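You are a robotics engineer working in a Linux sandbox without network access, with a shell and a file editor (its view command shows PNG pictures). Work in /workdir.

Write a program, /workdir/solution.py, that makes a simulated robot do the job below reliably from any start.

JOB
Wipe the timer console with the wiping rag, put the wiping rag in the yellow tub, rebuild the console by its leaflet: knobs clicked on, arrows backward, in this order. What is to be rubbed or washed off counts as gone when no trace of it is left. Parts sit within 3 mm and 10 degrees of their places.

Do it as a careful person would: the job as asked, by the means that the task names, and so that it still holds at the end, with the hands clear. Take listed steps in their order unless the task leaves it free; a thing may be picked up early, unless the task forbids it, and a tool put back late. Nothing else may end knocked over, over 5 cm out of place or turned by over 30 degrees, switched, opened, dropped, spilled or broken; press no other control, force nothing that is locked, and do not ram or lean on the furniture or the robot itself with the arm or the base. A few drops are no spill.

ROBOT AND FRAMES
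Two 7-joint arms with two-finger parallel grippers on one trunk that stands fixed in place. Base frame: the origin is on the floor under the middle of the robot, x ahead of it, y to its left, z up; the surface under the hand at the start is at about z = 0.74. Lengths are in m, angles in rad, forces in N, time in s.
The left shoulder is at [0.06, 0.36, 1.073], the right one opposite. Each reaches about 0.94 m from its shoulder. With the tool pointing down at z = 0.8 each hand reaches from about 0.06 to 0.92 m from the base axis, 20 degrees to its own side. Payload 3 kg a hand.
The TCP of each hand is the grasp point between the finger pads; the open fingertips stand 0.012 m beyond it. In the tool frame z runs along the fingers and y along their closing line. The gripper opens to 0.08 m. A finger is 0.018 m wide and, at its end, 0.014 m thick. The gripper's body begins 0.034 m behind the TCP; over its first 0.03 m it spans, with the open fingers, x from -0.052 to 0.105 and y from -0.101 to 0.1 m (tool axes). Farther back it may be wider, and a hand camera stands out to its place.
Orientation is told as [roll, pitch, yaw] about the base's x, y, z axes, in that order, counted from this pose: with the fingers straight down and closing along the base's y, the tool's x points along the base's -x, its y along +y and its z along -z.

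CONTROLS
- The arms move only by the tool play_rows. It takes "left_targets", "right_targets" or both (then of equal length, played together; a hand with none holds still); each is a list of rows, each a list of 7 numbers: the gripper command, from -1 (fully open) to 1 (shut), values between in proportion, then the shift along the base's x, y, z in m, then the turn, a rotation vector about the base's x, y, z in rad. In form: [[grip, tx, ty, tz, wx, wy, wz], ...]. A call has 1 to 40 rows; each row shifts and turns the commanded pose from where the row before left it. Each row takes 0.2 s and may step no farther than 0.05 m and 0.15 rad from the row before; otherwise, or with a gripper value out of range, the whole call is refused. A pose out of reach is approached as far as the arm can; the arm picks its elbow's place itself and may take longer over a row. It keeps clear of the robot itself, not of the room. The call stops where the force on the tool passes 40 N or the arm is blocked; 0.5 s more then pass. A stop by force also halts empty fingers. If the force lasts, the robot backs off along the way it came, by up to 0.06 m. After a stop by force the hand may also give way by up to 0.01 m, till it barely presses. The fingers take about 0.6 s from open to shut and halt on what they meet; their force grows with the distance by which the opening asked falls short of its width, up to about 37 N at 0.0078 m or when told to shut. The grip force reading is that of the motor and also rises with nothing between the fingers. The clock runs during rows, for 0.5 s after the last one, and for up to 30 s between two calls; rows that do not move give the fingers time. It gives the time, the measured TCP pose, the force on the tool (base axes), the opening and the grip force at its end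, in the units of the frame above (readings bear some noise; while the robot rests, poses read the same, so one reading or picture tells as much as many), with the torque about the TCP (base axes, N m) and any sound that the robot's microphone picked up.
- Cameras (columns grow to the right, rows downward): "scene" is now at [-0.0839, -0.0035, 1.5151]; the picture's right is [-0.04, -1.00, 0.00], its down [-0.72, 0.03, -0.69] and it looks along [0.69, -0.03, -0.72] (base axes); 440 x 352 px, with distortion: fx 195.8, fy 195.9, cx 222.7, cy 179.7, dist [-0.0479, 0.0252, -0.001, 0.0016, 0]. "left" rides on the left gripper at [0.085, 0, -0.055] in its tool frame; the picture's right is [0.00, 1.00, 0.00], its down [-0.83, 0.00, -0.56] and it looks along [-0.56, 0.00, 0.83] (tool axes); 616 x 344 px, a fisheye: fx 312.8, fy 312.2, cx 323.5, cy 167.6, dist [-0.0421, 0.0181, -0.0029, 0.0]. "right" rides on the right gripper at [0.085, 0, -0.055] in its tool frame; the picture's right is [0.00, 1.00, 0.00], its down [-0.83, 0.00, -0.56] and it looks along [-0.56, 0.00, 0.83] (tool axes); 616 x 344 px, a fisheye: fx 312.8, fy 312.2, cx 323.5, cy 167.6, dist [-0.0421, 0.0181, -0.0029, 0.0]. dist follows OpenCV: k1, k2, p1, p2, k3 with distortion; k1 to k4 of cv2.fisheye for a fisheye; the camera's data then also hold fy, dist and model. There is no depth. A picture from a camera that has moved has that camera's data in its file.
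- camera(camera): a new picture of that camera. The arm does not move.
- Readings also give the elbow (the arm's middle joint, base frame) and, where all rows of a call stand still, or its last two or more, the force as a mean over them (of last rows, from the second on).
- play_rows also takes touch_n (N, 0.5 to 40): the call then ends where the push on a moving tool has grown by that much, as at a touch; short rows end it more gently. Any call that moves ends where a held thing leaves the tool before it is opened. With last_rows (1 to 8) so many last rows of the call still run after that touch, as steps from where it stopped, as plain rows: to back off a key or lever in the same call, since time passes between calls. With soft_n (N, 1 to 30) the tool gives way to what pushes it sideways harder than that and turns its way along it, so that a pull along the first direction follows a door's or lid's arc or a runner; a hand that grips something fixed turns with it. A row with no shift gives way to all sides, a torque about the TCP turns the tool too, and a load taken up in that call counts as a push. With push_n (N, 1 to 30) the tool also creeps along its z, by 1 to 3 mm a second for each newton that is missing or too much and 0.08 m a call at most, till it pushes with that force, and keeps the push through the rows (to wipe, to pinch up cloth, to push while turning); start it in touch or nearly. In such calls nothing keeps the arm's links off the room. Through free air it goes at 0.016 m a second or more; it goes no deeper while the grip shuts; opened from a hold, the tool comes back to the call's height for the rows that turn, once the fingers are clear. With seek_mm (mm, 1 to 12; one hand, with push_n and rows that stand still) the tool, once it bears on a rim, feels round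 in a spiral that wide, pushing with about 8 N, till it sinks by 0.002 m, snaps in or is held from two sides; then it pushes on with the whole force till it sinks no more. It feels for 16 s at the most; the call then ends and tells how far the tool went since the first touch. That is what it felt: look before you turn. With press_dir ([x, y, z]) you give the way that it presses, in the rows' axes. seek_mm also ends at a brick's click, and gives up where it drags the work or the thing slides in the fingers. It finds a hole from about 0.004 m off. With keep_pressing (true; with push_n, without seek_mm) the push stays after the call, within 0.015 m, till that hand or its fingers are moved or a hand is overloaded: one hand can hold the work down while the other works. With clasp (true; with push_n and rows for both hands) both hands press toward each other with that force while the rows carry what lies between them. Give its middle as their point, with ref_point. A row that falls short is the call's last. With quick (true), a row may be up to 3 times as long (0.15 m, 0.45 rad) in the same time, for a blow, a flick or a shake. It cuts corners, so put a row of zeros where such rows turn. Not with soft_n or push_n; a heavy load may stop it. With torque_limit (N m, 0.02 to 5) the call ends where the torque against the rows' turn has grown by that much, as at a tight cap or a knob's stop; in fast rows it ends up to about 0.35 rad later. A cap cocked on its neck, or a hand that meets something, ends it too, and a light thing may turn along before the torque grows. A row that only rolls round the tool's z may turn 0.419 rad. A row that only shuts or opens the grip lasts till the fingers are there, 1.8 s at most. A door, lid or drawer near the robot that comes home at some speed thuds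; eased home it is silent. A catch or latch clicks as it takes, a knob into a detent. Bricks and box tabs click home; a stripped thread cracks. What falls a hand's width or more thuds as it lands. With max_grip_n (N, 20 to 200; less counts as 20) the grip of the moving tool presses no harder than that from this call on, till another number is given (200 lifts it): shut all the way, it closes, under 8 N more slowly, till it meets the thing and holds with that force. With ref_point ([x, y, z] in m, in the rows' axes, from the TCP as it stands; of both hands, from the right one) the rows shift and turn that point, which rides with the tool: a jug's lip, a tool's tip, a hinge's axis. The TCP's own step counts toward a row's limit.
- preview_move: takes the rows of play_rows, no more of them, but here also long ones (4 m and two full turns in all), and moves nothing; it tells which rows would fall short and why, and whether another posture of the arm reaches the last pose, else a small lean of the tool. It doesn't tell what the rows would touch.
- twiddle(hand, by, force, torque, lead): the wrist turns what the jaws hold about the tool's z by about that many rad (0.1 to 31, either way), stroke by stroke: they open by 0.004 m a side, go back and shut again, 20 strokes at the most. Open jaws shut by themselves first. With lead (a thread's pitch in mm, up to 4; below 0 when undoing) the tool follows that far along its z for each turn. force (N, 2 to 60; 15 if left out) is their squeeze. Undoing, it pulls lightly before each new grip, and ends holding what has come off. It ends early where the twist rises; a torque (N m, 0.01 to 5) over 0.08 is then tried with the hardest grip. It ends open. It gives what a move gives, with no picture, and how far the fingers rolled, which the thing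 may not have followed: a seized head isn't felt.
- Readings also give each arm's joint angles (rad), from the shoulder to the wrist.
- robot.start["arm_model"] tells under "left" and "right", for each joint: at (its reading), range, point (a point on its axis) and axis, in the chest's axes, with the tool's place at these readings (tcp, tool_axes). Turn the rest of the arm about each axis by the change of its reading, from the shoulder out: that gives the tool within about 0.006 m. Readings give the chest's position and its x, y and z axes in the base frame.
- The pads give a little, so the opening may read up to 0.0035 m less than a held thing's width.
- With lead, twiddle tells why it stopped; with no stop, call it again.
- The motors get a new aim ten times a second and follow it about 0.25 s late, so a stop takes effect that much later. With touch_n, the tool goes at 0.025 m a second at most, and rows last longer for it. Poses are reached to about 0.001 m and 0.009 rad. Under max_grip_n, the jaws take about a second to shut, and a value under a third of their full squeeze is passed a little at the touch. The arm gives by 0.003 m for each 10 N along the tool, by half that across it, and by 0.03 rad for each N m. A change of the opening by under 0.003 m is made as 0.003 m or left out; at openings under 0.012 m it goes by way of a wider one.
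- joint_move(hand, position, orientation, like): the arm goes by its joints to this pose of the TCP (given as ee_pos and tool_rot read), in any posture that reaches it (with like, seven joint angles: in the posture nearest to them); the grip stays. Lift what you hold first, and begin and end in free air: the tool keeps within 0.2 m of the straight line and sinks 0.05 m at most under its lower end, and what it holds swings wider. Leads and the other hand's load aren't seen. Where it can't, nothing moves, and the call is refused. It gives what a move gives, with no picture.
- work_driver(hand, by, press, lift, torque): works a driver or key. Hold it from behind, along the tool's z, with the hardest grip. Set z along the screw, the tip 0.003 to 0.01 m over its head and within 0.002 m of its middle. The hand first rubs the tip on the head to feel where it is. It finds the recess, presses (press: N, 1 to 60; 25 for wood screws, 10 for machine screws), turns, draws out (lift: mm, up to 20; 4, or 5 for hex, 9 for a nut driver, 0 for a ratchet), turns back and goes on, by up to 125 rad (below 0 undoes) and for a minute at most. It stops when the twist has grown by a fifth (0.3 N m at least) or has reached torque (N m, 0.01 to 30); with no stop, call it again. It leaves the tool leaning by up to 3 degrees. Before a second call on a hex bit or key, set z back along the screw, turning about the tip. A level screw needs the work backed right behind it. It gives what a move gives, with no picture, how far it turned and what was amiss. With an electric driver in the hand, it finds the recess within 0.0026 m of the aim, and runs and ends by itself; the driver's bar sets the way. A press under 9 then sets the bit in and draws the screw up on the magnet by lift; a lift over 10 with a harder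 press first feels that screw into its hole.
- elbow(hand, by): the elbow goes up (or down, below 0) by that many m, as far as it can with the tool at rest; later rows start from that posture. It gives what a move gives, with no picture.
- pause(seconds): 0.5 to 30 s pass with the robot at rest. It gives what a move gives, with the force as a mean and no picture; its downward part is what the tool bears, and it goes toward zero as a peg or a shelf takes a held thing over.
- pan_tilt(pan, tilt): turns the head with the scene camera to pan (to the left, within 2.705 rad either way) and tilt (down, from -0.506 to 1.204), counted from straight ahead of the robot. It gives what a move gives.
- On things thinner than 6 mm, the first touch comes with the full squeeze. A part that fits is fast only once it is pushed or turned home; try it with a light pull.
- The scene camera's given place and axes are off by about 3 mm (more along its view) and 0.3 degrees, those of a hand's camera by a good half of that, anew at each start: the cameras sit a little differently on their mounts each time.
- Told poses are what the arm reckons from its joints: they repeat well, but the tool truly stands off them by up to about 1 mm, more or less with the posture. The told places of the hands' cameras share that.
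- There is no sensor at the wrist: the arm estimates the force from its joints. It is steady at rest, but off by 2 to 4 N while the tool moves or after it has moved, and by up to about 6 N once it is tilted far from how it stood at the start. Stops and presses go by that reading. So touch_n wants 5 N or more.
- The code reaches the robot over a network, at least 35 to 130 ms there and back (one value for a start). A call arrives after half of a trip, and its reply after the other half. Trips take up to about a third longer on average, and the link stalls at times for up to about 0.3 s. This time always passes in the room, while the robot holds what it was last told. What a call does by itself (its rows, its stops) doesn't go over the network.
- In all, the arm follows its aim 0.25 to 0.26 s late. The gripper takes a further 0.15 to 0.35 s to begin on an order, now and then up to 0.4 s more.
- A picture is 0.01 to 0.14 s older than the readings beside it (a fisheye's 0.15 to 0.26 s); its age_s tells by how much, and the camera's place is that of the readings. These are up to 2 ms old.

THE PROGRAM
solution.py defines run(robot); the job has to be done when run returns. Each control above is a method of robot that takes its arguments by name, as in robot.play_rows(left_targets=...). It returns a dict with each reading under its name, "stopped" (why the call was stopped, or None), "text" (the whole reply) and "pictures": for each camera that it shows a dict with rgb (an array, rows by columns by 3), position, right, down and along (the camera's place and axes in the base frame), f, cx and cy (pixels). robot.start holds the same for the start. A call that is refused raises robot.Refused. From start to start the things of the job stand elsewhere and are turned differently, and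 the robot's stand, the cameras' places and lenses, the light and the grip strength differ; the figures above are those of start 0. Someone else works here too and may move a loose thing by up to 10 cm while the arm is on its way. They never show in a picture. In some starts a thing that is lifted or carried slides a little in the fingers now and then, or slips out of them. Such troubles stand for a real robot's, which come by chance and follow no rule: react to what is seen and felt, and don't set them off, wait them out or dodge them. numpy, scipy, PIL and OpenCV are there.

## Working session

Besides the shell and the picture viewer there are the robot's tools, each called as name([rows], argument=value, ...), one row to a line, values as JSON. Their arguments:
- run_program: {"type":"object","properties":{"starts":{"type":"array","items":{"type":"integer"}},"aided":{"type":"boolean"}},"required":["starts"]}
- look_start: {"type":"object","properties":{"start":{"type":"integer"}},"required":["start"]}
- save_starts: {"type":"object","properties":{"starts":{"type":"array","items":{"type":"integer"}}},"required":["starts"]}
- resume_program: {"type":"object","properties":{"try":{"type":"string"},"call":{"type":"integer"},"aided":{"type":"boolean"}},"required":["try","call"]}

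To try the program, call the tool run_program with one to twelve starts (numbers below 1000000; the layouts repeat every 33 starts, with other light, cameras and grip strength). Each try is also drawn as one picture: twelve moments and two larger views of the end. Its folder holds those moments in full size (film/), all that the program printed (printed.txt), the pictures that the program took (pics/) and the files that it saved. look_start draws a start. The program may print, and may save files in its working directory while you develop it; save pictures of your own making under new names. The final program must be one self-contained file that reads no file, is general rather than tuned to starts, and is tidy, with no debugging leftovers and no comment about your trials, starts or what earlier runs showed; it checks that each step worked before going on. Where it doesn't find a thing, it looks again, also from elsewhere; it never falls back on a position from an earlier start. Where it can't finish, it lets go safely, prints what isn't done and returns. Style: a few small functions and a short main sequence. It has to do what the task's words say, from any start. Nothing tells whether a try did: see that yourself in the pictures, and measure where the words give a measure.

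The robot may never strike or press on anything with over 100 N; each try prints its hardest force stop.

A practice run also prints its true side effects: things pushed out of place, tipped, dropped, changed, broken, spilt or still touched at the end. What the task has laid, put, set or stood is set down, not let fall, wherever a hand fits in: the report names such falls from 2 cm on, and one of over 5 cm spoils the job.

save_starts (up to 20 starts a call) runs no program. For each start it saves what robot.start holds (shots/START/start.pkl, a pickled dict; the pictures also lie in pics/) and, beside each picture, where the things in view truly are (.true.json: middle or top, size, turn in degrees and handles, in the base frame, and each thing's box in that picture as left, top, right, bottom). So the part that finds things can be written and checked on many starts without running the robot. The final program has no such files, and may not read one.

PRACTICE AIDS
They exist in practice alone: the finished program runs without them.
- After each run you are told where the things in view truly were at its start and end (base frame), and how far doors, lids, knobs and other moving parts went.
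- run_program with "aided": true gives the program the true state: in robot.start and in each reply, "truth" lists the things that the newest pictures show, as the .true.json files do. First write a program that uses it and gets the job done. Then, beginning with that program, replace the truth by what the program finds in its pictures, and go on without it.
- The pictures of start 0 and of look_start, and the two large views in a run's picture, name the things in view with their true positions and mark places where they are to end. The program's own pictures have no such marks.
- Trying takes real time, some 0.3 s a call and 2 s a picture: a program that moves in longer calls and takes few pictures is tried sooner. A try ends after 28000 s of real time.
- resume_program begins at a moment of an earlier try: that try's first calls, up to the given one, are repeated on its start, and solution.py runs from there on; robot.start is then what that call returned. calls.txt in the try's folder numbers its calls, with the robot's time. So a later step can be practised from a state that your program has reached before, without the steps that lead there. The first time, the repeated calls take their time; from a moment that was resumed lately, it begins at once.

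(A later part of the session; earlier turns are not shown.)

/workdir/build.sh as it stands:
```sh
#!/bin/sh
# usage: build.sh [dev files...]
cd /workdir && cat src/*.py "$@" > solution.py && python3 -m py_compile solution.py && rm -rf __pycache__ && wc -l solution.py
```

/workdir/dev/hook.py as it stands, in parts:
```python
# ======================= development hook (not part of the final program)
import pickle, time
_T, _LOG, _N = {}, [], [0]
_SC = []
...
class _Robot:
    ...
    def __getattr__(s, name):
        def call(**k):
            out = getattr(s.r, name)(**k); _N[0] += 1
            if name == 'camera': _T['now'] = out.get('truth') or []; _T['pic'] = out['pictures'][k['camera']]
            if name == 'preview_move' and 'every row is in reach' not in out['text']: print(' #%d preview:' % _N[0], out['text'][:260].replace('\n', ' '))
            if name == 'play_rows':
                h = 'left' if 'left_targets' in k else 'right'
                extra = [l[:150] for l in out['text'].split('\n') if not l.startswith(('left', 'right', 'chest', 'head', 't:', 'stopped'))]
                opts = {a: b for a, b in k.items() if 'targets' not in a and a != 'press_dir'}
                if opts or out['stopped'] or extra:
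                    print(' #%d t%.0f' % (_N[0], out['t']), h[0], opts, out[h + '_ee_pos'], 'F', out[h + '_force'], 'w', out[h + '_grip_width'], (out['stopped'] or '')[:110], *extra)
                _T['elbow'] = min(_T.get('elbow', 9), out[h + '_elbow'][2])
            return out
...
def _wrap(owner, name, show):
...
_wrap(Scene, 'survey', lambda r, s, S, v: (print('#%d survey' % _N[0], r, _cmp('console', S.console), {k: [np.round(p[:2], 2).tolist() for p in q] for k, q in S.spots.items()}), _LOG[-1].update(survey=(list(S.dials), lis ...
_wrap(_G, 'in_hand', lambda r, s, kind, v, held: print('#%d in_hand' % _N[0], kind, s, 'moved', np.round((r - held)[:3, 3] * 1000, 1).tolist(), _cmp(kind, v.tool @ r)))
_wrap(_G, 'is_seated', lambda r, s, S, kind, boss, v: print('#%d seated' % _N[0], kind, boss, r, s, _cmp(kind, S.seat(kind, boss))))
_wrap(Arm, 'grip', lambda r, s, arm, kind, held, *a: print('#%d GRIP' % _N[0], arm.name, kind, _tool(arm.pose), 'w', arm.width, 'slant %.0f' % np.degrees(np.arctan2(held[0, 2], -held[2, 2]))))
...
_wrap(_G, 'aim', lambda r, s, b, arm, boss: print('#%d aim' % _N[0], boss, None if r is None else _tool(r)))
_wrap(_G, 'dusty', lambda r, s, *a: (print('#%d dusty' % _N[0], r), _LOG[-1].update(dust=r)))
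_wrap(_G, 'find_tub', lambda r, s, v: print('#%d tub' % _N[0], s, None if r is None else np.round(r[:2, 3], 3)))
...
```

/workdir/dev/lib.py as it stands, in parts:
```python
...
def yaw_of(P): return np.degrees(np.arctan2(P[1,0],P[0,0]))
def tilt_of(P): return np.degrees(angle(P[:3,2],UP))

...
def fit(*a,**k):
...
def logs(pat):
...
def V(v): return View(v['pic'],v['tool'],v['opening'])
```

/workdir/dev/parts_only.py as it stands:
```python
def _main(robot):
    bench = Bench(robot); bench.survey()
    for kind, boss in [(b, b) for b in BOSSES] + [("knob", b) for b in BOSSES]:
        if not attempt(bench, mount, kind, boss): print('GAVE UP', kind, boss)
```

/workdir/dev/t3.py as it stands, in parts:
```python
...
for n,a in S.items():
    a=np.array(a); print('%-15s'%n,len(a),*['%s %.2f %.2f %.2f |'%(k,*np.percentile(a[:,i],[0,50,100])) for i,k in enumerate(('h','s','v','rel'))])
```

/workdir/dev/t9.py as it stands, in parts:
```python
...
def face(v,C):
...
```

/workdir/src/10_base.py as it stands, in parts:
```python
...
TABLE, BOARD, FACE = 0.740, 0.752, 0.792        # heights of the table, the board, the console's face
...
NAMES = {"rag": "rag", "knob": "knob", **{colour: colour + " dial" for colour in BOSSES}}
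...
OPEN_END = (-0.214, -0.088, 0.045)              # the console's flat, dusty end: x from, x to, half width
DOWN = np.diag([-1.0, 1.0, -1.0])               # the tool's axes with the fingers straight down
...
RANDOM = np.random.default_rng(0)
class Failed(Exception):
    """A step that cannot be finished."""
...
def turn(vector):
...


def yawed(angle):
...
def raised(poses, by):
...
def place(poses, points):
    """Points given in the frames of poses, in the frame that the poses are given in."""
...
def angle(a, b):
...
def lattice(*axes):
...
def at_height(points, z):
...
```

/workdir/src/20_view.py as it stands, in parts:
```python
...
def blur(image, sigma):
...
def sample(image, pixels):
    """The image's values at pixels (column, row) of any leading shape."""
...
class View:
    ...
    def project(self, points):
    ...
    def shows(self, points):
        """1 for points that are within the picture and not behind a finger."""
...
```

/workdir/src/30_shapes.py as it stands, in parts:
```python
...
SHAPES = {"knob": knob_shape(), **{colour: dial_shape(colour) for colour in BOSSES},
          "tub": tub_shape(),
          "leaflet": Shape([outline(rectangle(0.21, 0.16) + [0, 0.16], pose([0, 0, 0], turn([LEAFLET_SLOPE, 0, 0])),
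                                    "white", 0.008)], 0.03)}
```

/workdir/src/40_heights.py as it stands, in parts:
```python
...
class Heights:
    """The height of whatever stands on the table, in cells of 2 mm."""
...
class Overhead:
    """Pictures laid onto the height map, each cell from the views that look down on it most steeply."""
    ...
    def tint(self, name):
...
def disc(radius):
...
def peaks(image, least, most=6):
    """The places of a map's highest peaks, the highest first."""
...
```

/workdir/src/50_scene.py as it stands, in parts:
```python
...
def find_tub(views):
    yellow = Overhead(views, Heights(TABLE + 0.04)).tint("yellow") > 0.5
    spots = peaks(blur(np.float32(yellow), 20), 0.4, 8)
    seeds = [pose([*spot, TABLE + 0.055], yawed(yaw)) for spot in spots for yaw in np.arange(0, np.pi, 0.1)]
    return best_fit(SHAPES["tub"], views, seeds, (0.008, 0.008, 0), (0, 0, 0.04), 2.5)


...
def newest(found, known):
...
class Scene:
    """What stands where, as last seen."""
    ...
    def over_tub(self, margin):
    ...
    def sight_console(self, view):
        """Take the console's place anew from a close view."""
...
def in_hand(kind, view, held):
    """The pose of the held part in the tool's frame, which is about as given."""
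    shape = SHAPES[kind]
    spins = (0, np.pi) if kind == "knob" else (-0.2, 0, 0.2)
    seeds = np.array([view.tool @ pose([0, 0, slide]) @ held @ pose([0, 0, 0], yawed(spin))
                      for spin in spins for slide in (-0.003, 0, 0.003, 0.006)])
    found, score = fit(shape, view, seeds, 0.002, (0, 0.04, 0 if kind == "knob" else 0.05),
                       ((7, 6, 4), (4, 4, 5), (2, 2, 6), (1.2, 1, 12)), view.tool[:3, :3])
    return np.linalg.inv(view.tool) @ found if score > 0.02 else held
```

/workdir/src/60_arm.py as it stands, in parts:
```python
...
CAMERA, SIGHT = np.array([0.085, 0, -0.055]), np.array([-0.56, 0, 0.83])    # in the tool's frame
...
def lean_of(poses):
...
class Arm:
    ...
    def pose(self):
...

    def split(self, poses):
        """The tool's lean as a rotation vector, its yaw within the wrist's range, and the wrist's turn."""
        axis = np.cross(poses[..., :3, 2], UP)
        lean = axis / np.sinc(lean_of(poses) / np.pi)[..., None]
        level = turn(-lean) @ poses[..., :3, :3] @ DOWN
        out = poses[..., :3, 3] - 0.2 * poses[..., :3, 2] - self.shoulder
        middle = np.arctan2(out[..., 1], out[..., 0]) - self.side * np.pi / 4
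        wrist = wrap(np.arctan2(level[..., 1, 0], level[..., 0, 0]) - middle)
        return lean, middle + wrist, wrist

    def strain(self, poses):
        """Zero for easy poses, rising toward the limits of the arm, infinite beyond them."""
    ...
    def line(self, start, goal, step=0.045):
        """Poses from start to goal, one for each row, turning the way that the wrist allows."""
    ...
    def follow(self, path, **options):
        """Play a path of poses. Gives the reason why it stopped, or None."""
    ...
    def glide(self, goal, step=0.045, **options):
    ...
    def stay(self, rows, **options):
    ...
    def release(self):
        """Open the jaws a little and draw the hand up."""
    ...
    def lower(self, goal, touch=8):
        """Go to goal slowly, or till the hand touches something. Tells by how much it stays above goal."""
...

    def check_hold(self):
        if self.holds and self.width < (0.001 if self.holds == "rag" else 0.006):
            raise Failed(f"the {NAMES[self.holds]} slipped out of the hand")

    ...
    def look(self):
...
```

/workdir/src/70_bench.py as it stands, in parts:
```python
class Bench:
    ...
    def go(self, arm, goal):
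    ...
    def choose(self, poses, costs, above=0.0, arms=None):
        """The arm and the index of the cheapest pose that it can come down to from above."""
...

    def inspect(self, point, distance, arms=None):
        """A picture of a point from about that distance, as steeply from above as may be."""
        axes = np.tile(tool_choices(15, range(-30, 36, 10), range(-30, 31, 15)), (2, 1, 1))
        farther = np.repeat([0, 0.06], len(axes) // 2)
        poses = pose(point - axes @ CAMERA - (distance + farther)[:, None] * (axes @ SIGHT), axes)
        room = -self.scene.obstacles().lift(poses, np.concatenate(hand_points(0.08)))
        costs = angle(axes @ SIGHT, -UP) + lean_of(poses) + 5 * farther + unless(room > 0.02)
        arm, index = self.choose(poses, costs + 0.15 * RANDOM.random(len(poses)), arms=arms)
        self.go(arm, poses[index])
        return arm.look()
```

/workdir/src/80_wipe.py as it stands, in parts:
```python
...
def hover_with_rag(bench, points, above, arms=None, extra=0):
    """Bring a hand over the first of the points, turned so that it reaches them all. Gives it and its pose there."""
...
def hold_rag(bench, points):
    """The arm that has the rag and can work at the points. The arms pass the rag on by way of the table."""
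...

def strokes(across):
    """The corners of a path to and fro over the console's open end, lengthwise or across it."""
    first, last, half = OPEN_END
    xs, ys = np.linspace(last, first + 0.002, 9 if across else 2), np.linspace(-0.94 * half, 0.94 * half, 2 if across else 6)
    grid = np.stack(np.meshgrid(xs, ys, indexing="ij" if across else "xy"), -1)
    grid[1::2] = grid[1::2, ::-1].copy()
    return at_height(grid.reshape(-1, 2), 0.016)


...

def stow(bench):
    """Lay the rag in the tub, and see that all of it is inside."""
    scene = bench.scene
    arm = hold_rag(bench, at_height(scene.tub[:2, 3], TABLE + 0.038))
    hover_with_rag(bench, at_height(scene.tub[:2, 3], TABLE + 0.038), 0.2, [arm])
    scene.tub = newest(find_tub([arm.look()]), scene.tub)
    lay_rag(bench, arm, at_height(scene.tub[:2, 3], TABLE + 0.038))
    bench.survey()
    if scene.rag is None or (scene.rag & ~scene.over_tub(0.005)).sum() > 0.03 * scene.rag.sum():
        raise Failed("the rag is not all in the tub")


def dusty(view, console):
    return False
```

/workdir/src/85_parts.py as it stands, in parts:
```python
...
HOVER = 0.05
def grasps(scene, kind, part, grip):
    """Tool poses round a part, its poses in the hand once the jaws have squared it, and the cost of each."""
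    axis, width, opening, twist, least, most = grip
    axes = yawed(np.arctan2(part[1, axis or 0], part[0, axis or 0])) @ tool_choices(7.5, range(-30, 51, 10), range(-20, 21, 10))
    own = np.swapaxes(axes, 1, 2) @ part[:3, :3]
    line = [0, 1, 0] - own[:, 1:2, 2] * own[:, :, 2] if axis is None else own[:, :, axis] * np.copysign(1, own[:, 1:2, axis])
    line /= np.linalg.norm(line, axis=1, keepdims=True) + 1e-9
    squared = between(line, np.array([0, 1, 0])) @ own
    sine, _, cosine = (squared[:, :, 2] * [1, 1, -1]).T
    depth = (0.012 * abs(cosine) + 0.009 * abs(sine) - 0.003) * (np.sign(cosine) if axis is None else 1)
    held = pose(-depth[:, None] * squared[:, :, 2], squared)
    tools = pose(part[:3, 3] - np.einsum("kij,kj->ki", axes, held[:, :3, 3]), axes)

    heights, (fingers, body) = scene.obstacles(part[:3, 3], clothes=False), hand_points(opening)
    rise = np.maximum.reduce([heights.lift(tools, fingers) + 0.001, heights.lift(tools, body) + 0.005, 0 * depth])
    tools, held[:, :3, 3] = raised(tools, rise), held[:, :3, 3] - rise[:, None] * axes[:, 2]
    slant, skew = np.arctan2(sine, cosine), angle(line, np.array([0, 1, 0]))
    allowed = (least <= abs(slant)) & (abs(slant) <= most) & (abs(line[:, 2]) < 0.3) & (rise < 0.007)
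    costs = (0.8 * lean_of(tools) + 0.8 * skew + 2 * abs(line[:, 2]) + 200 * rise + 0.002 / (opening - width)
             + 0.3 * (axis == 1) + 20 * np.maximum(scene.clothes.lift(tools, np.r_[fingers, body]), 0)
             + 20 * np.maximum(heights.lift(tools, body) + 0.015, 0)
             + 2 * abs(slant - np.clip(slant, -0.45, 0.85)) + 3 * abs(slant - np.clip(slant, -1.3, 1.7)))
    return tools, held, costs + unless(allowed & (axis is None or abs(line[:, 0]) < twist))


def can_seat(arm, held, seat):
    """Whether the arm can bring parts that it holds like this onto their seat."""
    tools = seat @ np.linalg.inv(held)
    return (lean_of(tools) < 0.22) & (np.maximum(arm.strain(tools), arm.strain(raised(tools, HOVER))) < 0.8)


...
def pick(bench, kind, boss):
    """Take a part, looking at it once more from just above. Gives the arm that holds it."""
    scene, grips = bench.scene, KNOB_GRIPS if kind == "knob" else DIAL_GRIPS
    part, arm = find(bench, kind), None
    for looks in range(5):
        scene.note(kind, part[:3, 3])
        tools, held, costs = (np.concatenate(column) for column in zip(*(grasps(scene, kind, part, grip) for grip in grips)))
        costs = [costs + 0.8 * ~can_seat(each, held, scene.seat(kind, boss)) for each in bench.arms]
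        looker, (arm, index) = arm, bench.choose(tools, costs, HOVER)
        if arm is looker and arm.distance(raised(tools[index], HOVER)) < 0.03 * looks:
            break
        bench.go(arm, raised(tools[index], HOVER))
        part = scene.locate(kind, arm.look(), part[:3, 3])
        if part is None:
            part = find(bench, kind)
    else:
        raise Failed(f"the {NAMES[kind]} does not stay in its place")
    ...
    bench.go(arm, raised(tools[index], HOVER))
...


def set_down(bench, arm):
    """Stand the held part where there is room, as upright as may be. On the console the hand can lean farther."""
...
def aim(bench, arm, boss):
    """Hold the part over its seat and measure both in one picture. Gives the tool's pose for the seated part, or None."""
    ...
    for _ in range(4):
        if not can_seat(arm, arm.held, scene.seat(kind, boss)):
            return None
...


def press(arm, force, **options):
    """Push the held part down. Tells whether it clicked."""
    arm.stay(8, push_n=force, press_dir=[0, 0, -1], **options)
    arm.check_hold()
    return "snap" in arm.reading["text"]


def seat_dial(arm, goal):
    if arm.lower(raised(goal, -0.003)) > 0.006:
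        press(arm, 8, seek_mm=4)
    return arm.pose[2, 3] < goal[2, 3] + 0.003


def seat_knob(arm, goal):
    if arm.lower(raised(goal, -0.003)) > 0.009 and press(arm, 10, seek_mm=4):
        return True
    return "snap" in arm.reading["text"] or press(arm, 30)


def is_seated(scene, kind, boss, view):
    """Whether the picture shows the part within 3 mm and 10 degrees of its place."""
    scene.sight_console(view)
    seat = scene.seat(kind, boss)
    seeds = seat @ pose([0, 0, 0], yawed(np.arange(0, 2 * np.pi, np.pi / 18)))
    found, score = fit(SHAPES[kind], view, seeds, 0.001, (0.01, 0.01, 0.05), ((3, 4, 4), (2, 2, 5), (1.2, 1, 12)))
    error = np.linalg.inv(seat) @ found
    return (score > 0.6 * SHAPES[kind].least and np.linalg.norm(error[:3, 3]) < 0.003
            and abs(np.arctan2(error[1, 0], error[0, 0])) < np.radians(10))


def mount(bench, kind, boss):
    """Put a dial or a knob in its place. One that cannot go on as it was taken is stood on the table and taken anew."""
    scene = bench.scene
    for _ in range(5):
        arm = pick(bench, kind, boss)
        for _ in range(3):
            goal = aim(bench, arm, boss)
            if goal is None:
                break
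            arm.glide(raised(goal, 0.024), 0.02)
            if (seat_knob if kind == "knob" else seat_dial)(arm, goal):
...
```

View /workdir/v/p.png

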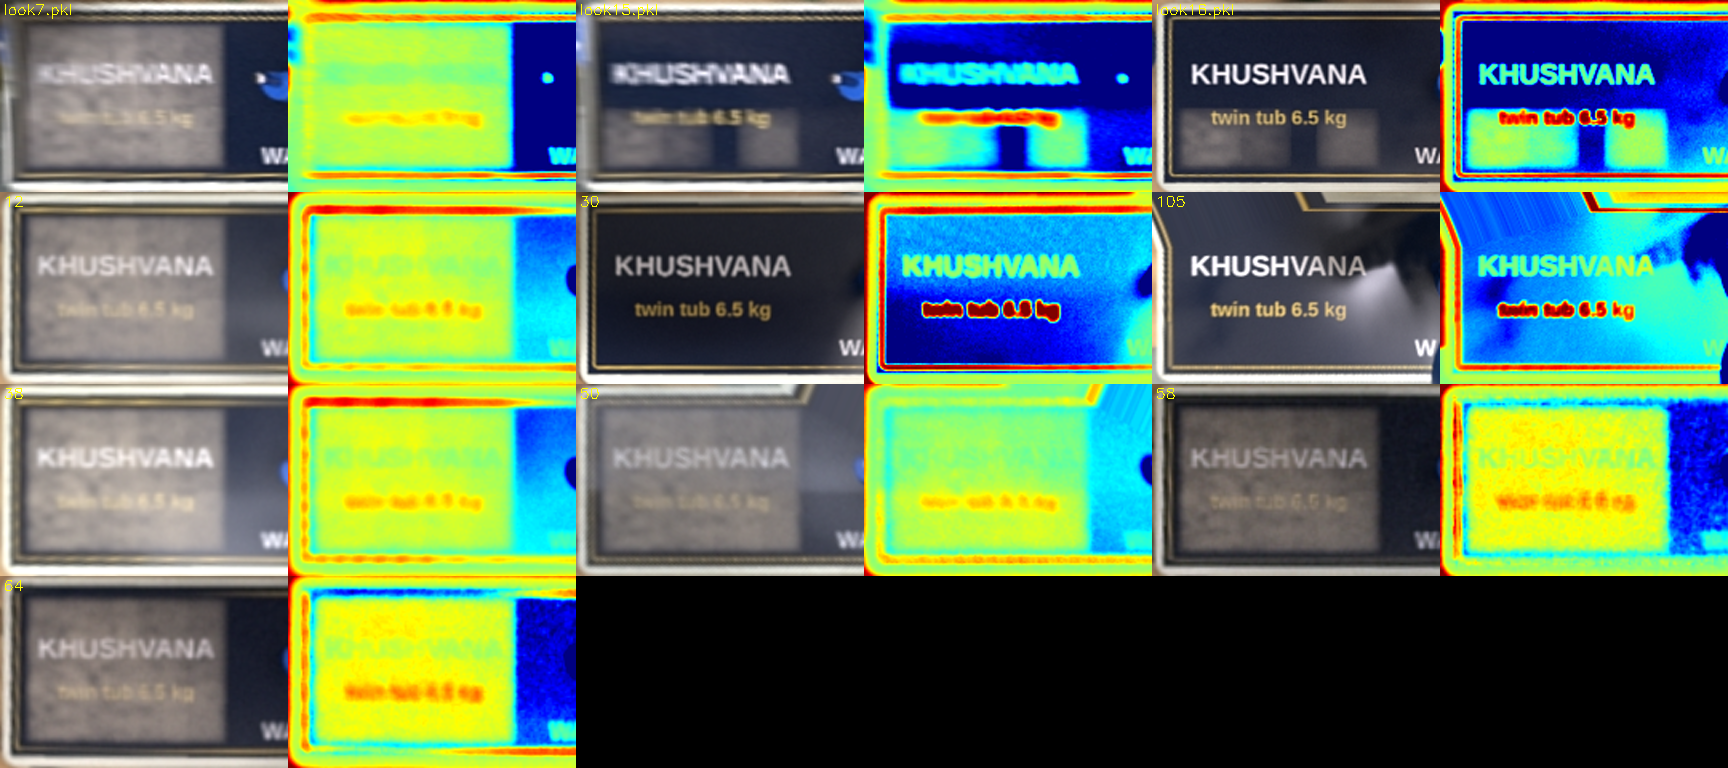

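```bash
cd /workdir && python3 - <<'E'
def edit(p,*pairs):
    s=open(p).read()
    for a,b in pairs:
        assert a in s,(p,a)
        s=s.replace(a,b)
    open(p,'w').write(s)
edit('src/50_scene.py',
('''    yellow = Overhead(views, Heights(TABLE + 0.04)).tint("yellow") > 0.5
    spots = peaks(blur(np.float32(yellow), 20), 0.4, 8)
''','''    ring = disc(0.084) - np.pad(disc(0.064), 10)
    spots = peaks(cv2.filter2D(Overhead(views, Heights(TABLE + 0.04)).tint("yellow"), -1, ring / ring.sum()), 0.25, 8)
'''),
('''    spins = (0, np.pi) if kind == "knob" else (-0.2, 0, 0.2)
    seeds = np.array([view.tool @ pose([0, 0, slide]) @ held @ pose([0, 0, 0], yawed(spin))
                      for spin in spins for slide in (-0.003, 0, 0.003, 0.006)])
    found, score = fit(shape, view, seeds, 0.002, (0, 0.04, 0 if kind == "knob" else 0.05),
                       ((7, 6, 4), (4, 4, 5), (2, 2, 6), (1.2, 1, 12)), view.tool[:3, :3])
    return np.linalg.inv(view.tool) @ found if score > 0.02 else held
''','''    expected = view.tool @ held
    slips = lattice((-0.004, 0, 0.004), (0,), (-0.003, 0, 0.003, 0.006), (0,), (-0.15, 0, 0.15), (0,))
    spins = yawed(np.array((0, np.pi) if kind == "knob" else (-0.25, -0.12, 0, 0.12, 0.25)))
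    seeds = view.tool @ pose(held[:3, 3] + slips[:, :3], turn(slips[:, 3:]) @ held[:3, :3] @ spins[:, None])
    found, score = fit(shape, view, seeds, 0.002, (0, 0.04, 0 if kind == "knob" else 0.05),
                       ((7, 16, 4), (4, 6, 5), (2, 2, 6), (1.2, 1, 12)), view.tool[:3, :3],
                       lambda trials: 0.05 * angle(trials[..., :3, 2], expected[:3, 2]))
    return np.linalg.inv(view.tool) @ found if score > -0.02 else held


def find_dust(view, console):
    """Which patches of the console's open end look warmer than its clean, bluish face."""
    first, last, half = OPEN_END
    patches = lattice(np.linspace(first + 0.009, last - 0.009, 7), np.linspace(0.009 - half, half - 0.009, 5))
    points = place(console, at_height(patches[:, None] + lattice(*[np.linspace(-0.0075, 0.0075, 11)] * 2), 0))
    red, _, blue = np.moveaxis(sample(blur(view.image, 1.2), view.project(points)), -1, 0)
    warmth = np.percentile((red - blue) / (red + blue + 0.05), 10, axis=1)
    return (warmth > 0.4 * min(np.median(warmth), -0.02)) | (view.shows(points).min(1) < 0.5)
'''))
edit('src/70_bench.py',
('''    def inspect(self, point, distance, arms=None):
        """A picture of a point from about that distance, as steeply from above as may be."""''',
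'''    def inspect(self, point, distance, unlike=()):
        """A picture of a point from about that distance: steeply from above, but from another side than those views."""'''),
('''        arm, index = self.choose(poses, costs + 0.15 * RANDOM.random(len(poses)), arms=arms)
''','''        for view in unlike:
            costs += 4 * np.maximum(0.55 - angle(axes @ SIGHT, view.axes[:, 2]), 0)
        arm, index = self.choose(poses, costs + 0.15 * RANDOM.random(len(poses)), arms=[a for a in self.arms if not a.holds])
'''))
s=open('src/80_wipe.py').read()
a=s.index('def strokes('); b=s.index('def stow(')
s=s[:a]+'''def strokes():
    """The corners of a path to and fro over the console's open end, lengthwise and then across it."""
    first, last, half = OPEN_END
    along = np.stack(np.meshgrid([first + 0.003, last], np.linspace(-0.9 * half, 0.9 * half, 6)), -1)
    across = np.stack(np.meshgrid(np.linspace(first + 0.006, last - 0.006, 7), [half, -half], indexing="ij"), -1)
    for lanes in (along, across):
        lanes[1::2] = lanes[1::2, ::-1].copy()
    return at_height(np.r_[along.reshape(-1, 2), across.reshape(-1, 2)], 0.016)


def rub(bench):
    """Rub the rag over the whole open end. Gives the arm that holds it."""
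    corners = place(bench.scene.console, strokes())
    arm = hold_rag(bench, corners)
    _, goal = hover_with_rag(bench, np.r_[[corners.mean(0)], corners], 0.17, [arm])
    arm.glide(raised(goal, 0.03), 0.015)
    if not 0.001 < arm.lower(raised(goal, -0.012), 6) < 0.035:
        raise Failed("the rag does not bear on the console")
    ends = [arm.pose, *pose(corners + arm.pose[:3, 3] - goal[:3, 3], goal[:3, :3])]
    stopped = arm.follow([arm.pose] * 2 + [p for a, b in zip(ends, ends[1:]) for p in arm.line(a, b, 0.013)],
                         push_n=6, press_dir=[0, 0, -1])
    arm.check_hold()
    if stopped:
        raise Failed("the rag caught on something")
    return arm


def is_clean(bench, middle):
    """Glare can pass for dust, so a patch counts as dusty only if it looks so from three sides."""
    views, dust = [], True
    while len(views) < 3 and np.any(dust):
        views.append(bench.inspect(middle, 0.2, views))
        bench.scene.sight_console(views[-1])
        dust &= find_dust(views[-1], bench.scene.console)
    return not dust.any()


def wipe(bench):
    """Wipe the console till the other hand's camera sees no dust on it."""
    for _ in range(3):
        arm = rub(bench)
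        middle = place(bench.scene.console, strokes()).mean(0)
        bench.go(arm, pose([0.62, middle[1] + 0.38 * arm.side, 1.05], DOWN))
        if is_clean(bench, middle):
            return
    raise Failed("dust is left on the console")


'''+s[b:]
s=s[:s.index('\n\ndef dusty(')]
open('src/80_wipe.py','w').write(s)
edit('src/60_arm.py',
('''    def check_hold(self):''','''    def is_fast(self, touch):
        """Lift what the hand holds a little. Tells whether it resists."""
        return bool(self.glide(raised(self.pose, 0.008), 0.002, touch_n=touch)) and self.width > 0.006

    def check_hold(self):'''))
s=open('src/85_parts.py').read()
a=s.index('def press(')
s=s[:a]+'''def press(arm, force, **options):
    """Push the held part down. Tells whether it clicked."""
    arm.stay(8, push_n=force, press_dir=[0, 0, -1], **options)
    arm.check_hold()
    return arm.heard("snap")


def seat_dial(arm, goal):
    """Lower the dial over its boss, feeling for it if need be. Tells whether it is down."""
    if arm.lower(raised(goal, -0.004)) > 0.0065:
        press(arm, 8, seek_mm=4)
    return arm.pose[2, 3] < goal[2, 3] + 0.003


def seat_knob(arm, goal):
    """Lower the knob onto its shaft, feeling for it if need be, and push it home. Tells whether it clicked on."""
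    high = arm.lower(raised(goal, -0.004)) > 0.009
    if arm.heard("snap") or (high and press(arm, 10, seek_mm=4)):
        return True
    if arm.pose[2, 3] > goal[2, 3] + 0.007:
        return False
    if press(arm, 30):
        return True
    fast = arm.is_fast(5) and arm.pose[2, 3] < goal[2, 3] + 0.003
    return fast and (press(arm, 30) or True)


def is_seated(scene, kind, boss, view):
    """Whether the picture shows the part within 3 mm and 10 degrees of its place."""
    scene.sight_console(view)
    seat = scene.seat(kind, boss)
    seeds = seat @ pose([0, 0, 0], yawed(np.arange(0, 2 * np.pi, np.pi / 18)))
    found, score = fit(SHAPES[kind], view, seeds, (0.001, 0.001, 0), (0, 0, 0.05), ((3, 4, 4), (2, 2, 5), (1.2, 1, 12)))
    error = np.linalg.inv(seat) @ found
    return (score > 0.04 and np.linalg.norm(error[:3, 3]) < 0.003
            and abs(np.arctan2(error[1, 0], error[0, 0])) < np.radians(10))


def put_on(bench, arm, boss):
    """Seat the held part and let go of it. Tells whether that came about."""
    for _ in range(3):
        goal = aim(bench, arm, boss)
        if goal is None:
            break
        arm.glide(raised(goal, 0.024), 0.02)
        if (seat_knob if arm.holds == "knob" else seat_dial)(arm, goal):
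            arm.release()
            return True
        arm.glide(raised(arm.pose, 0.02), 0.005)
    return False


def mount(bench, kind, boss):
    """Put a dial or a knob in its place. One that cannot go on as it was taken is stood down and taken anew."""
    scene = bench.scene
    for _ in range(5):
        arm = pick(bench, kind, boss)
        if put_on(bench, arm, boss):
            break
        set_down(bench, arm)
    else:
        raise Failed(f"the {NAMES[kind]} does not go on")
    mounted, views = scene.knobs if kind == "knob" else scene.dials, [arm.look()]
    mounted.append(boss)
    while not is_seated(scene, kind, boss, views[-1]):
        if len(views) == 3:
            mounted.remove(boss)
            raise Failed(f"the {NAMES[kind]} does not sit right")
        views.append(bench.inspect(scene.seat(kind, boss)[:3, 3], 0.16, views))
'''
s=s.replace("0.3 * (axis == 1)","0.4 * (axis == 1)")
s=s.replace('''def can_seat(arm, held, seat):
    """Whether the arm can bring parts that it holds like this onto their seat."""
    tools = seat @ np.linalg.inv(held)
    return (lean_of(tools) < 0.22) & (np.maximum(arm.strain(tools), arm.strain(raised(tools, HOVER))) < 0.8)
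''','''def seating_effort(arm, held, seat):
    """How hard it is for the arm to seat parts that it holds like this; above 1 it had better not."""
    tools = seat @ np.linalg.inv(held)
    return np.maximum.reduce([lean_of(tools) / 0.3, arm.strain(tools), arm.strain(raised(tools, HOVER))])
''')
s=s.replace('''        costs = [costs + 0.8 * ~can_seat(each, held, scene.seat(kind, boss)) for each in bench.arms]
''','''        efforts = np.array([seating_effort(each, held, scene.seat(kind, boss)) for each in bench.arms])
        costs = costs + np.where(efforts < 0.75, 0.5 * efforts, 0.9)
''')
s=s.replace("if not can_seat(arm, arm.held, scene.seat(kind, boss)):","if seating_effort(arm, arm.held, scene.seat(kind, boss)) > 1:")
open('src/85_parts.py','w').write(s)
edit('src/60_arm.py',('''    def split(self, poses):''','''    def heard(self, sound):
        return any(sound in line for line in self.reading["text"].splitlines() if line.startswith("heard"))

    def split(self, poses):'''))
edit('dev/hook.py',
("import pickle, time\n","import pickle, time, builtins\n_F = open('log.txt', 'w', buffering=1)\ndef print(*a):\n    builtins.print(*a, file=_F)\n    if not str(a[0]).lstrip().startswith('#'): builtins.print('[%d]' % _N[0], *a)\n"),
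("(out['stopped'] or '')[:110]","(out['stopped'] or '').split('): ')[-1].replace('the force on the tool changed by as much as was asked', 'TOUCH').split('; the comm')[0][:130]"),
("_wrap(_G, 'dusty', lambda r, s, *a: (print('#%d dusty' % _N[0], r), _LOG[-1].update(dust=r)))","_wrap(_G, 'find_dust', lambda r, s, *a: (print('#%d dusty' % _N[0], r.sum()), _LOG[-1].update(dust=r)))"),
("lambda r, s, kind, v, held: print('#%d in_hand'","lambda r, s, kind, v, held: _LOG[-1].update(inhand=r) or print('#%d in_hand'"),
("lambda r, s, S, kind, boss, v: print('#%d seated'","lambda r, s, S, kind, boss, v: _LOG[-1].update(seated=(kind, boss)) or print('#%d seated'"))
E
cd dev && cat >> t9.py <<'E'
for n,v,C in items:
    S=Scene(); S.console=C
    try: S.sight_console(v)
    except Failed: pass
    print(n,' '.join(''.join('X' if c else '.' for c in r) for r in find_dust(v,S.console).reshape(7,5).T[::-1]))
E
python3 t9.py; cat > t10.py <<'E'
# replays in-hand fits and seated checks from logs
from lib import *
for L in logs(sys.argv[1]):
    for v in L:
        if v['holds'] in SHAPES and 'console' in v:
            w=V(v); k=v['holds']; SCORES.clear(); h=w.tool@in_hand(k,w,v['held'])
            t=min([t for t in v['truth'] if t['name']==('timer knob' if k=='knob' else k+' dial')],key=lambda t:np.linalg.norm(t['centre']-h[:3,3]))
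            c=[t for t in v['truth'] if t['name']=='timer console'][0]
            e=h[:3,3]-t['centre']-(v['console'][:3,3]-c['centre']-[0,0,.007])
            print(v['run'],v['n'],k,SCORES,'rel err (tool)',np.round(w.tool[:3,:3].T@e*1000,1),'yaw %.1f tilt %.1f/%s'%((yaw_of(h)-t['yaw']+180)%360-180,tilt_of(h),t['tilt']))
E
python3 t10.py '014*'; python3 - <<'E'
from lib import *
L=next(logs('014*'))
for v in L:
    if v['n']<53: SCORES.clear(); t=find_tub([V(v)]); print(v['n'],SCORES,None if t is None else np.round(t[:2,3],3))
E
```

```text
look7.pkl XXXXXX. XXXXXX. XXXXXX. XXXXXX. XXXXXX.
look15.pkl ....... ....... ....... XXX..X. XXX..X.
look16.pkl ....... ....... ....... XXX..XX XXX..XX
12 XXXXXX. XXXXXX. XXXXXX. XXXXXX. .XXXXX.
30 ....... ....... ....... ....... .......
105 XXXX... ....... ......X ....... .......
38 XXXXXX. XXXXXX. XXXXXX. XXXXXX. XXXXXX.
50 ...X... .XXXX.. .XXXXX. XXXXXX. XXXXXX.
58 XXXXXX. XXXXXXX XXXXXXX XXXXXXX XXXXXX.
64 XXXXXX. XXXXXXX XXXXXXX XXXXXXX XXXXXX.
014.44 66 red [0.086] rel err (tool) [-1.3  1.3  0.9] yaw -0.5 tilt 0.2/0
014.44 85 green [0.013] rel err (tool) [-1.5  0.5  1.6] yaw -0.6 tilt 0.3/1
014.44 105 blue [0.07] rel err (tool) [-1.4  0.7  1.3] yaw 0.1 tilt 0.2/1
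014.44 125 blue [0.093] rel err (tool) [-2.5 -0.9  0.8] yaw 1.8 tilt 0.3/0
014.44 146 knob [0.087] rel err (tool) [-1.3  1.5  0.2] yaw -0.4 tilt 0.2/0
014.44 167 knob [0.04] rel err (tool) [-1.6  0.9  2.1] yaw -0.8 tilt 0.2/0
014.44 188 knob [0.084] rel err (tool) [-1.4  1.3  0.2] yaw -0.9 tilt 0.1/0
3 [0.171] [0.589 0.154]
5 [0.216] [0.59  0.151]
8 [0.21] [0.59  0.151]
10 [0.046] None
12 [0.217] [0.589 0.154]
16 [0.097] None
30 [0.136] [0.591 0.155]
34 [0.026] None
43 [0.176] [0.589 0.152]
45 [0.205] [0.589 0.151]
48 [0.177] [0.592 0.15 ]
50 [0.045] None
52 [0.221] [0.59  0.152]
```

```bash
cd /workdir && cat > dev/ed.py <<'E'
def edit(p,*pairs):
    p='/workdir/'+p; s=open(p).read()
    for a,b in pairs:
        assert a in s,(p,a)
        s=s.replace(a,b)
    open(p,'w').write(s)
E
cd dev && python3 - <<'E'
from ed import edit
edit('src/50_scene.py',("np.linspace(-0.0075, 0.0075, 11)","np.linspace(-0.0065, 0.0065, 11)"),("(red + blue + 0.05), 10, axis=1)","(red + blue + 0.05), 15, axis=1)"))
edit('src/80_wipe.py',
('''    scene.tub = newest(find_tub([arm.look()]), scene.tub)
''','''    if Overhead([arm.look()], Heights(TABLE + 0.02)).tint("grey")[scene.over_tub(-0.02)].mean() > 0.12:
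        raise Failed("the tub is not where it was")
'''),
('''    return not dust.any()''','''    bench.scene.tub = newest(find_tub(views), bench.scene.tub)
    return not dust.any()'''))
from lib import *
L=next(logs('014*')); v=V([v for v in L if v['n']==34][0]); S=Scene()
for d in [(0,0),(.03,0),(-.03,0),(0,.03),(0,-.03),(.06,0),(-.06,0),(0,.06),(0,-.06),(.1,0),(-.1,0),(0,.1),(0,-.1)]:
    S.tub=pose([.592+d[0],.155+d[1],.795]); O=Overhead([v], Heights(TABLE + 0.02)); m=S.over_tub(-0.02); print(d,'%.2f %.2f %.2f'%(O.tint('grey')[m].mean(),O.tint('yellow')[m].mean(),O.seen[m].mean()))
E
cd .. && ./build.sh dev/hook.py dev/parts_only.py
```

```text
(0, 0) 0.00 0.30 0.96
(0.03, 0) 0.00 0.17 0.99
(-0.03, 0) 0.00 0.42 0.90
(0, 0.03) 0.01 0.31 0.84
(0, -0.03) 0.00 0.26 1.00
(0.06, 0) 0.05 0.15 1.00
(-0.06, 0) 0.11 0.43 0.82
(0, 0.06) 0.02 0.24 0.65
(0, -0.06) 0.00 0.23 1.00
(0.1, 0) 0.10 0.24 1.00
(-0.1, 0) 0.28 0.39 0.68
(0, 0.1) 0.02 0.17 0.36
(0, -0.1) 0.01 0.15 1.00
1284 solution.py
```

run_program(starts=[33,62,65,50], aided=true)

```text
start 33: the program ran to its end; ended at 711 s after 400 calls; force stops 0; side effects: none; picture: runs/015_start33/film.png
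truly, at the start (base frame, m): wiping rag middle [0.62, 0.322, 0.756], its own corners [[0.69, 0.297, 0.742], [0.693, 0.375, 0.755], [0.551, 0.344, 0.741], [0.644, 0.331, 0.76]], 23% lying open; timer console middle [0.59, -0.3, 0.785], turned -90.0 degrees; rag tub top [0.599, 0.133, 0.744], turned -97.0 degrees; blue dial middle [0.639, -0.019, 0.756], turned 10.0 degrees; green dial middle [0.701, -0.161, 0.756], turned 26.0 degrees; red dial middle [0.747, -0.299, 0.756], turned 89.0 degrees; timer knob middle [0.808, -0.209, 0.751], turned -178.0 degrees; timer knob middle [0.786, -0.428, 0.758], turned 9.0 degrees; timer knob middle [0.686, -0.55, 0.763], turned 41.0 degrees; yellow tub middle [0.599, 0.133, 0.767], turned -97.0 degrees; yellow t-shirt middle [0.826, 0.156, 0.775], its own corners (two of the hem, then the upper outer ends) [[0.922, 0.17, 0.742], [0.835, 0.19, 0.742], [0.75, 0.223, 0.741], [0.865, 0.069, 0.741]], the middle of its top edge [0.74, 0.106, 0.749], 22% lying open; console parts board middle [0.645, -0.3, 0.753], turned -90.0 degrees
truly, at the end (base frame, m): wiping rag middle [0.62, 0.322, 0.756], its own corners [[0.69, 0.297, 0.742], [0.693, 0.375, 0.755], [0.551, 0.344, 0.741], [0.644, 0.331, 0.76]], 23% lying open; timer console middle [0.591, -0.3, 0.785], turned -90.0 degrees; rag tub top [0.599, 0.133, 0.744], turned -97.0 degrees; blue dial middle [0.596, -0.254, 0.796], turned -90.0 degrees; green dial middle [0.597, -0.341, 0.796], turned -90.0 degrees; red dial middle [0.597, -0.426, 0.796], turned -91.0 degrees; timer knob middle [0.597, -0.255, 0.812], turned -90.0 degrees; timer knob middle [0.597, -0.425, 0.812], turned -90.0 degrees; timer knob middle [0.597, -0.34, 0.812], turned -90.0 degrees; console parts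 board middle [0.645, -0.3, 0.753], turned -90.0 degrees; console leaflet middle [0.926, -0.295, 0.873], turned -92.0 degrees; door middle [0.151, 0.772, 0.999], turned to 0.0 degrees (shut 0.0, open 100.0); yellow tub middle [0.599, 0.133, 0.767], turned -97.0 degrees
truly, parts that move: door turns from 0 (shut) to 100 (open) degrees: 0 at the start, 0 to 0 on the way, 0 at the end
[199] mount: the knob does not stay in its place
[244] mount: the knob does not stay in its place
[289] mount: the knob does not stay in its place
[346] mount: no loose knob is to be seen
[400] calls 400 pictures 106 lowest elbow 1.0629 cpu 145

start 62: the program ran to its end; ended at 372 s after 233 calls; force stops 0; side effects: none; picture: runs/015_start62/film.png
truly, at the start (base frame, m): wiping rag middle [0.67, 0.422, 0.756], its own corners [[0.74, 0.397, 0.742], [0.743, 0.475, 0.755], [0.601, 0.444, 0.741], [0.694, 0.432, 0.76]], 23% lying open; timer console middle [0.64, -0.2, 0.785], turned -90.0 degrees; rag tub top [0.624, 0.21, 0.744], turned -95.0 degrees; blue dial middle [0.832, -0.08, 0.754], turned -5.0 degrees; green dial middle [0.805, 0.064, 0.756], turned 110.0 degrees; red dial middle [0.772, -0.246, 0.756], turned -24.0 degrees; timer knob middle [0.851, -0.148, 0.756], turned -83.0 degrees; timer knob middle [0.852, -0.445, 0.751], turned 165.0 degrees; timer knob middle [0.788, -0.51, 0.758], turned -76.0 degrees; yellow tub middle [0.624, 0.21, 0.767], turned -95.0 degrees; yellow t-shirt middle [0.876, 0.256, 0.775], its own corners (two of the hem, then the upper outer ends) [[0.971, 0.27, 0.742], [0.885, 0.29, 0.742], [0.799, 0.323, 0.741], [0.915, 0.169, 0.741]], the middle of its top edge [0.79, 0.206, 0.749], 22% lying open; console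 parts board middle [0.695, -0.2, 0.753], turned -90.0 degrees
truly, at the end (base frame, m): wiping rag middle [0.67, 0.422, 0.756], its own corners [[0.74, 0.397, 0.742], [0.743, 0.475, 0.755], [0.601, 0.444, 0.741], [0.694, 0.432, 0.76]], 23% lying open; timer console middle [0.638, -0.203, 0.785], turned -90.0 degrees; rag tub top [0.624, 0.21, 0.744], turned -95.0 degrees; blue dial middle [0.644, -0.157, 0.796], turned -90.0 degrees; green dial middle [0.644, -0.242, 0.796], turned -90.0 degrees; red dial middle [0.645, -0.327, 0.796], turned -91.0 degrees; timer knob middle [0.644, -0.158, 0.812], turned -90.0 degrees; timer knob middle [0.644, -0.243, 0.812], turned -89.0 degrees; timer knob middle [0.645, -0.328, 0.812], turned -90.0 degrees; console parts board middle [0.692, -0.202, 0.753], turned -90.0 degrees; console leaflet middle [0.97, -0.2, 0.873], turned -90.0 degrees; yellow tub middle [0.624, 0.21, 0.767], turned -95.0 degrees; door middle [0.2, 0.872, 0.999], turned to 0.0 degrees (shut 0.0, open 100.0)
truly, parts that move: door turns from 0 (shut) to 100 (open) degrees: 0 at the start, 0 to 0 on the way, 0 at the end
[233] calls 233 pictures 40 lowest elbow 1.106 cpu 25

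start 65: the program ran to its end; ended at 386 s after 255 calls; force stops 0; side effects: none; picture: runs/015_start65/film.png
truly, at the start (base frame, m): wiping rag middle [0.62, 0.422, 0.756], its own corners [[0.69, 0.397, 0.742], [0.693, 0.475, 0.755], [0.551, 0.444, 0.741], [0.644, 0.432, 0.76]], 23% lying open; timer console middle [0.59, -0.2, 0.785], turned -90.0 degrees; rag tub top [0.575, 0.234, 0.744], turned -97.0 degrees; blue dial middle [0.763, -0.03, 0.756], turned -62.0 degrees; green dial middle [0.717, 0.088, 0.756], turned 2.0 degrees; red dial middle [0.724, -0.301, 0.756], turned 159.0 degrees; timer knob middle [0.686, -0.124, 0.763], turned -121.0 degrees; timer knob middle [0.803, -0.403, 0.756], turned -94.0 degrees; timer knob middle [0.702, -0.419, 0.763], turned -37.0 degrees; yellow tub middle [0.575, 0.234, 0.767], turned -97.0 degrees; console parts board middle [0.645, -0.2, 0.753], turned -90.0 degrees; yellow t-shirt middle [0.826, 0.256, 0.775], its own corners (two of the hem, then the upper outer ends) [[0.921, 0.27, 0.742], [0.835, 0.29, 0.742], [0.749, 0.323, 0.741], [0.865, 0.169, 0.741]], the middle of its top edge [0.74, 0.206, 0.749], 22% lying open; console leaflet middle [0.914, -0.2, 0.873], turned -89.0 degrees
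truly, at the end (base frame, m): wiping rag middle [0.62, 0.422, 0.756], its own corners [[0.69, 0.397, 0.742], [0.693, 0.475, 0.755], [0.551, 0.444, 0.741], [0.644, 0.432, 0.76]], 23% lying open; timer console middle [0.589, -0.2, 0.785], turned -90.0 degrees; rag tub top [0.575, 0.234, 0.744], turned -97.0 degrees; blue dial middle [0.595, -0.155, 0.796], turned -90.0 degrees; green dial middle [0.595, -0.24, 0.796], turned -84.0 degrees; red dial middle [0.595, -0.325, 0.796], turned -90.0 degrees; timer knob middle [0.595, -0.325, 0.812], turned -90.0 degrees; timer knob middle [0.595, -0.155, 0.812], turned -90.0 degrees; timer knob middle [0.595, -0.24, 0.812], turned -90.0 degrees; console parts board middle [0.644, -0.2, 0.753], turned -90.0 degrees; console leaflet middle [0.914, -0.2, 0.873], turned -89.0 degrees; yellow tub middle [0.575, 0.234, 0.767], turned -97.0 degrees; door middle [0.15, 0.872, 0.999], turned to 0.0 degrees (shut 0.0, open 100.0)
truly, parts that move: door turns from 0 (shut) to 100 (open) degrees: 0 at the start, 0 to 0 on the way, 0 at the end
[166] mount: no arm gets there
[220] mount: the jaws missed the knob
[255] calls 255 pictures 59 lowest elbow 1.0931 cpu 47

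start 50: the program ran to its end; ended at 334 s after 202 calls; force stops 1, the hardest at 40 N; side effects: none; picture: runs/015_start50/film.png
truly, at the start (base frame, m): wiping rag middle [0.62, 0.422, 0.756], its own corners [[0.69, 0.397, 0.742], [0.693, 0.475, 0.755], [0.551, 0.444, 0.741], [0.644, 0.432, 0.76]], 23% lying open; timer console middle [0.52, -0.186, 0.785], turned 114.0 degrees; rag tub top [0.597, 0.228, 0.744], turned -81.0 degrees; blue dial middle [0.731, -0.067, 0.756], turned 2.0 degrees; green dial middle [0.768, 0.093, 0.756], turned 131.0 degrees; red dial middle [0.755, -0.208, 0.756], turned -21.0 degrees; timer knob middle [0.703, -0.126, 0.763], turned 175.0 degrees; timer knob middle [0.747, -0.293, 0.763], turned -8.0 degrees; timer knob middle [0.786, -0.446, 0.758], turned -28.0 degrees; console parts board middle [0.645, -0.2, 0.753], turned -90.0 degrees; door middle [0.15, 0.872, 0.999], turned to 0.0 degrees (shut 0.0, open 100.0)
truly, at the end (base frame, m): wiping rag middle [0.62, 0.422, 0.756], its own corners [[0.69, 0.397, 0.742], [0.693, 0.475, 0.755], [0.551, 0.444, 0.741], [0.644, 0.432, 0.76]], 23% lying open; timer console middle [0.527, -0.185, 0.785], turned 111.0 degrees; rag tub top [0.597, 0.228, 0.744], turned -81.0 degrees; blue dial middle [0.537, -0.229, 0.796], turned 111.0 degrees; green dial middle [0.507, -0.149, 0.796], turned 110.0 degrees; red dial middle [0.477, -0.07, 0.796], turned 107.0 degrees; timer knob middle [0.476, -0.07, 0.812], turned 111.0 degrees; timer knob middle [0.538, -0.229, 0.812], turned 112.0 degrees; timer knob middle [0.507, -0.15, 0.812], turned 112.0 degrees; console parts board middle [0.645, -0.2, 0.753], turned -90.0 degrees; console leaflet middle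 [0.923, -0.205, 0.873], turned -91.0 degrees; teal t-shirt middle [0.739, -0.608, 0.769], its own corners (two of the hem, then the upper outer ends) [[0.794, -0.592, 0.741], [0.781, -0.655, 0.741], [0.747, -0.708, 0.742], [0.694, -0.592, 0.741]], the middle of its top edge [0.744, -0.662, 0.767], 21% lying open; door middle [0.15, 0.872, 0.999], turned to 0.0 degrees (shut 0.0, open 100.0)
truly, parts that move: door turns from 0 (shut) to 100 (open) degrees: 0 at the start, 0 to 0 on the way, 0 at the end
[110] mount: the knob does not sit right
[202] calls 202 pictures 44 lowest elbow 1.0919 cpu 23
```

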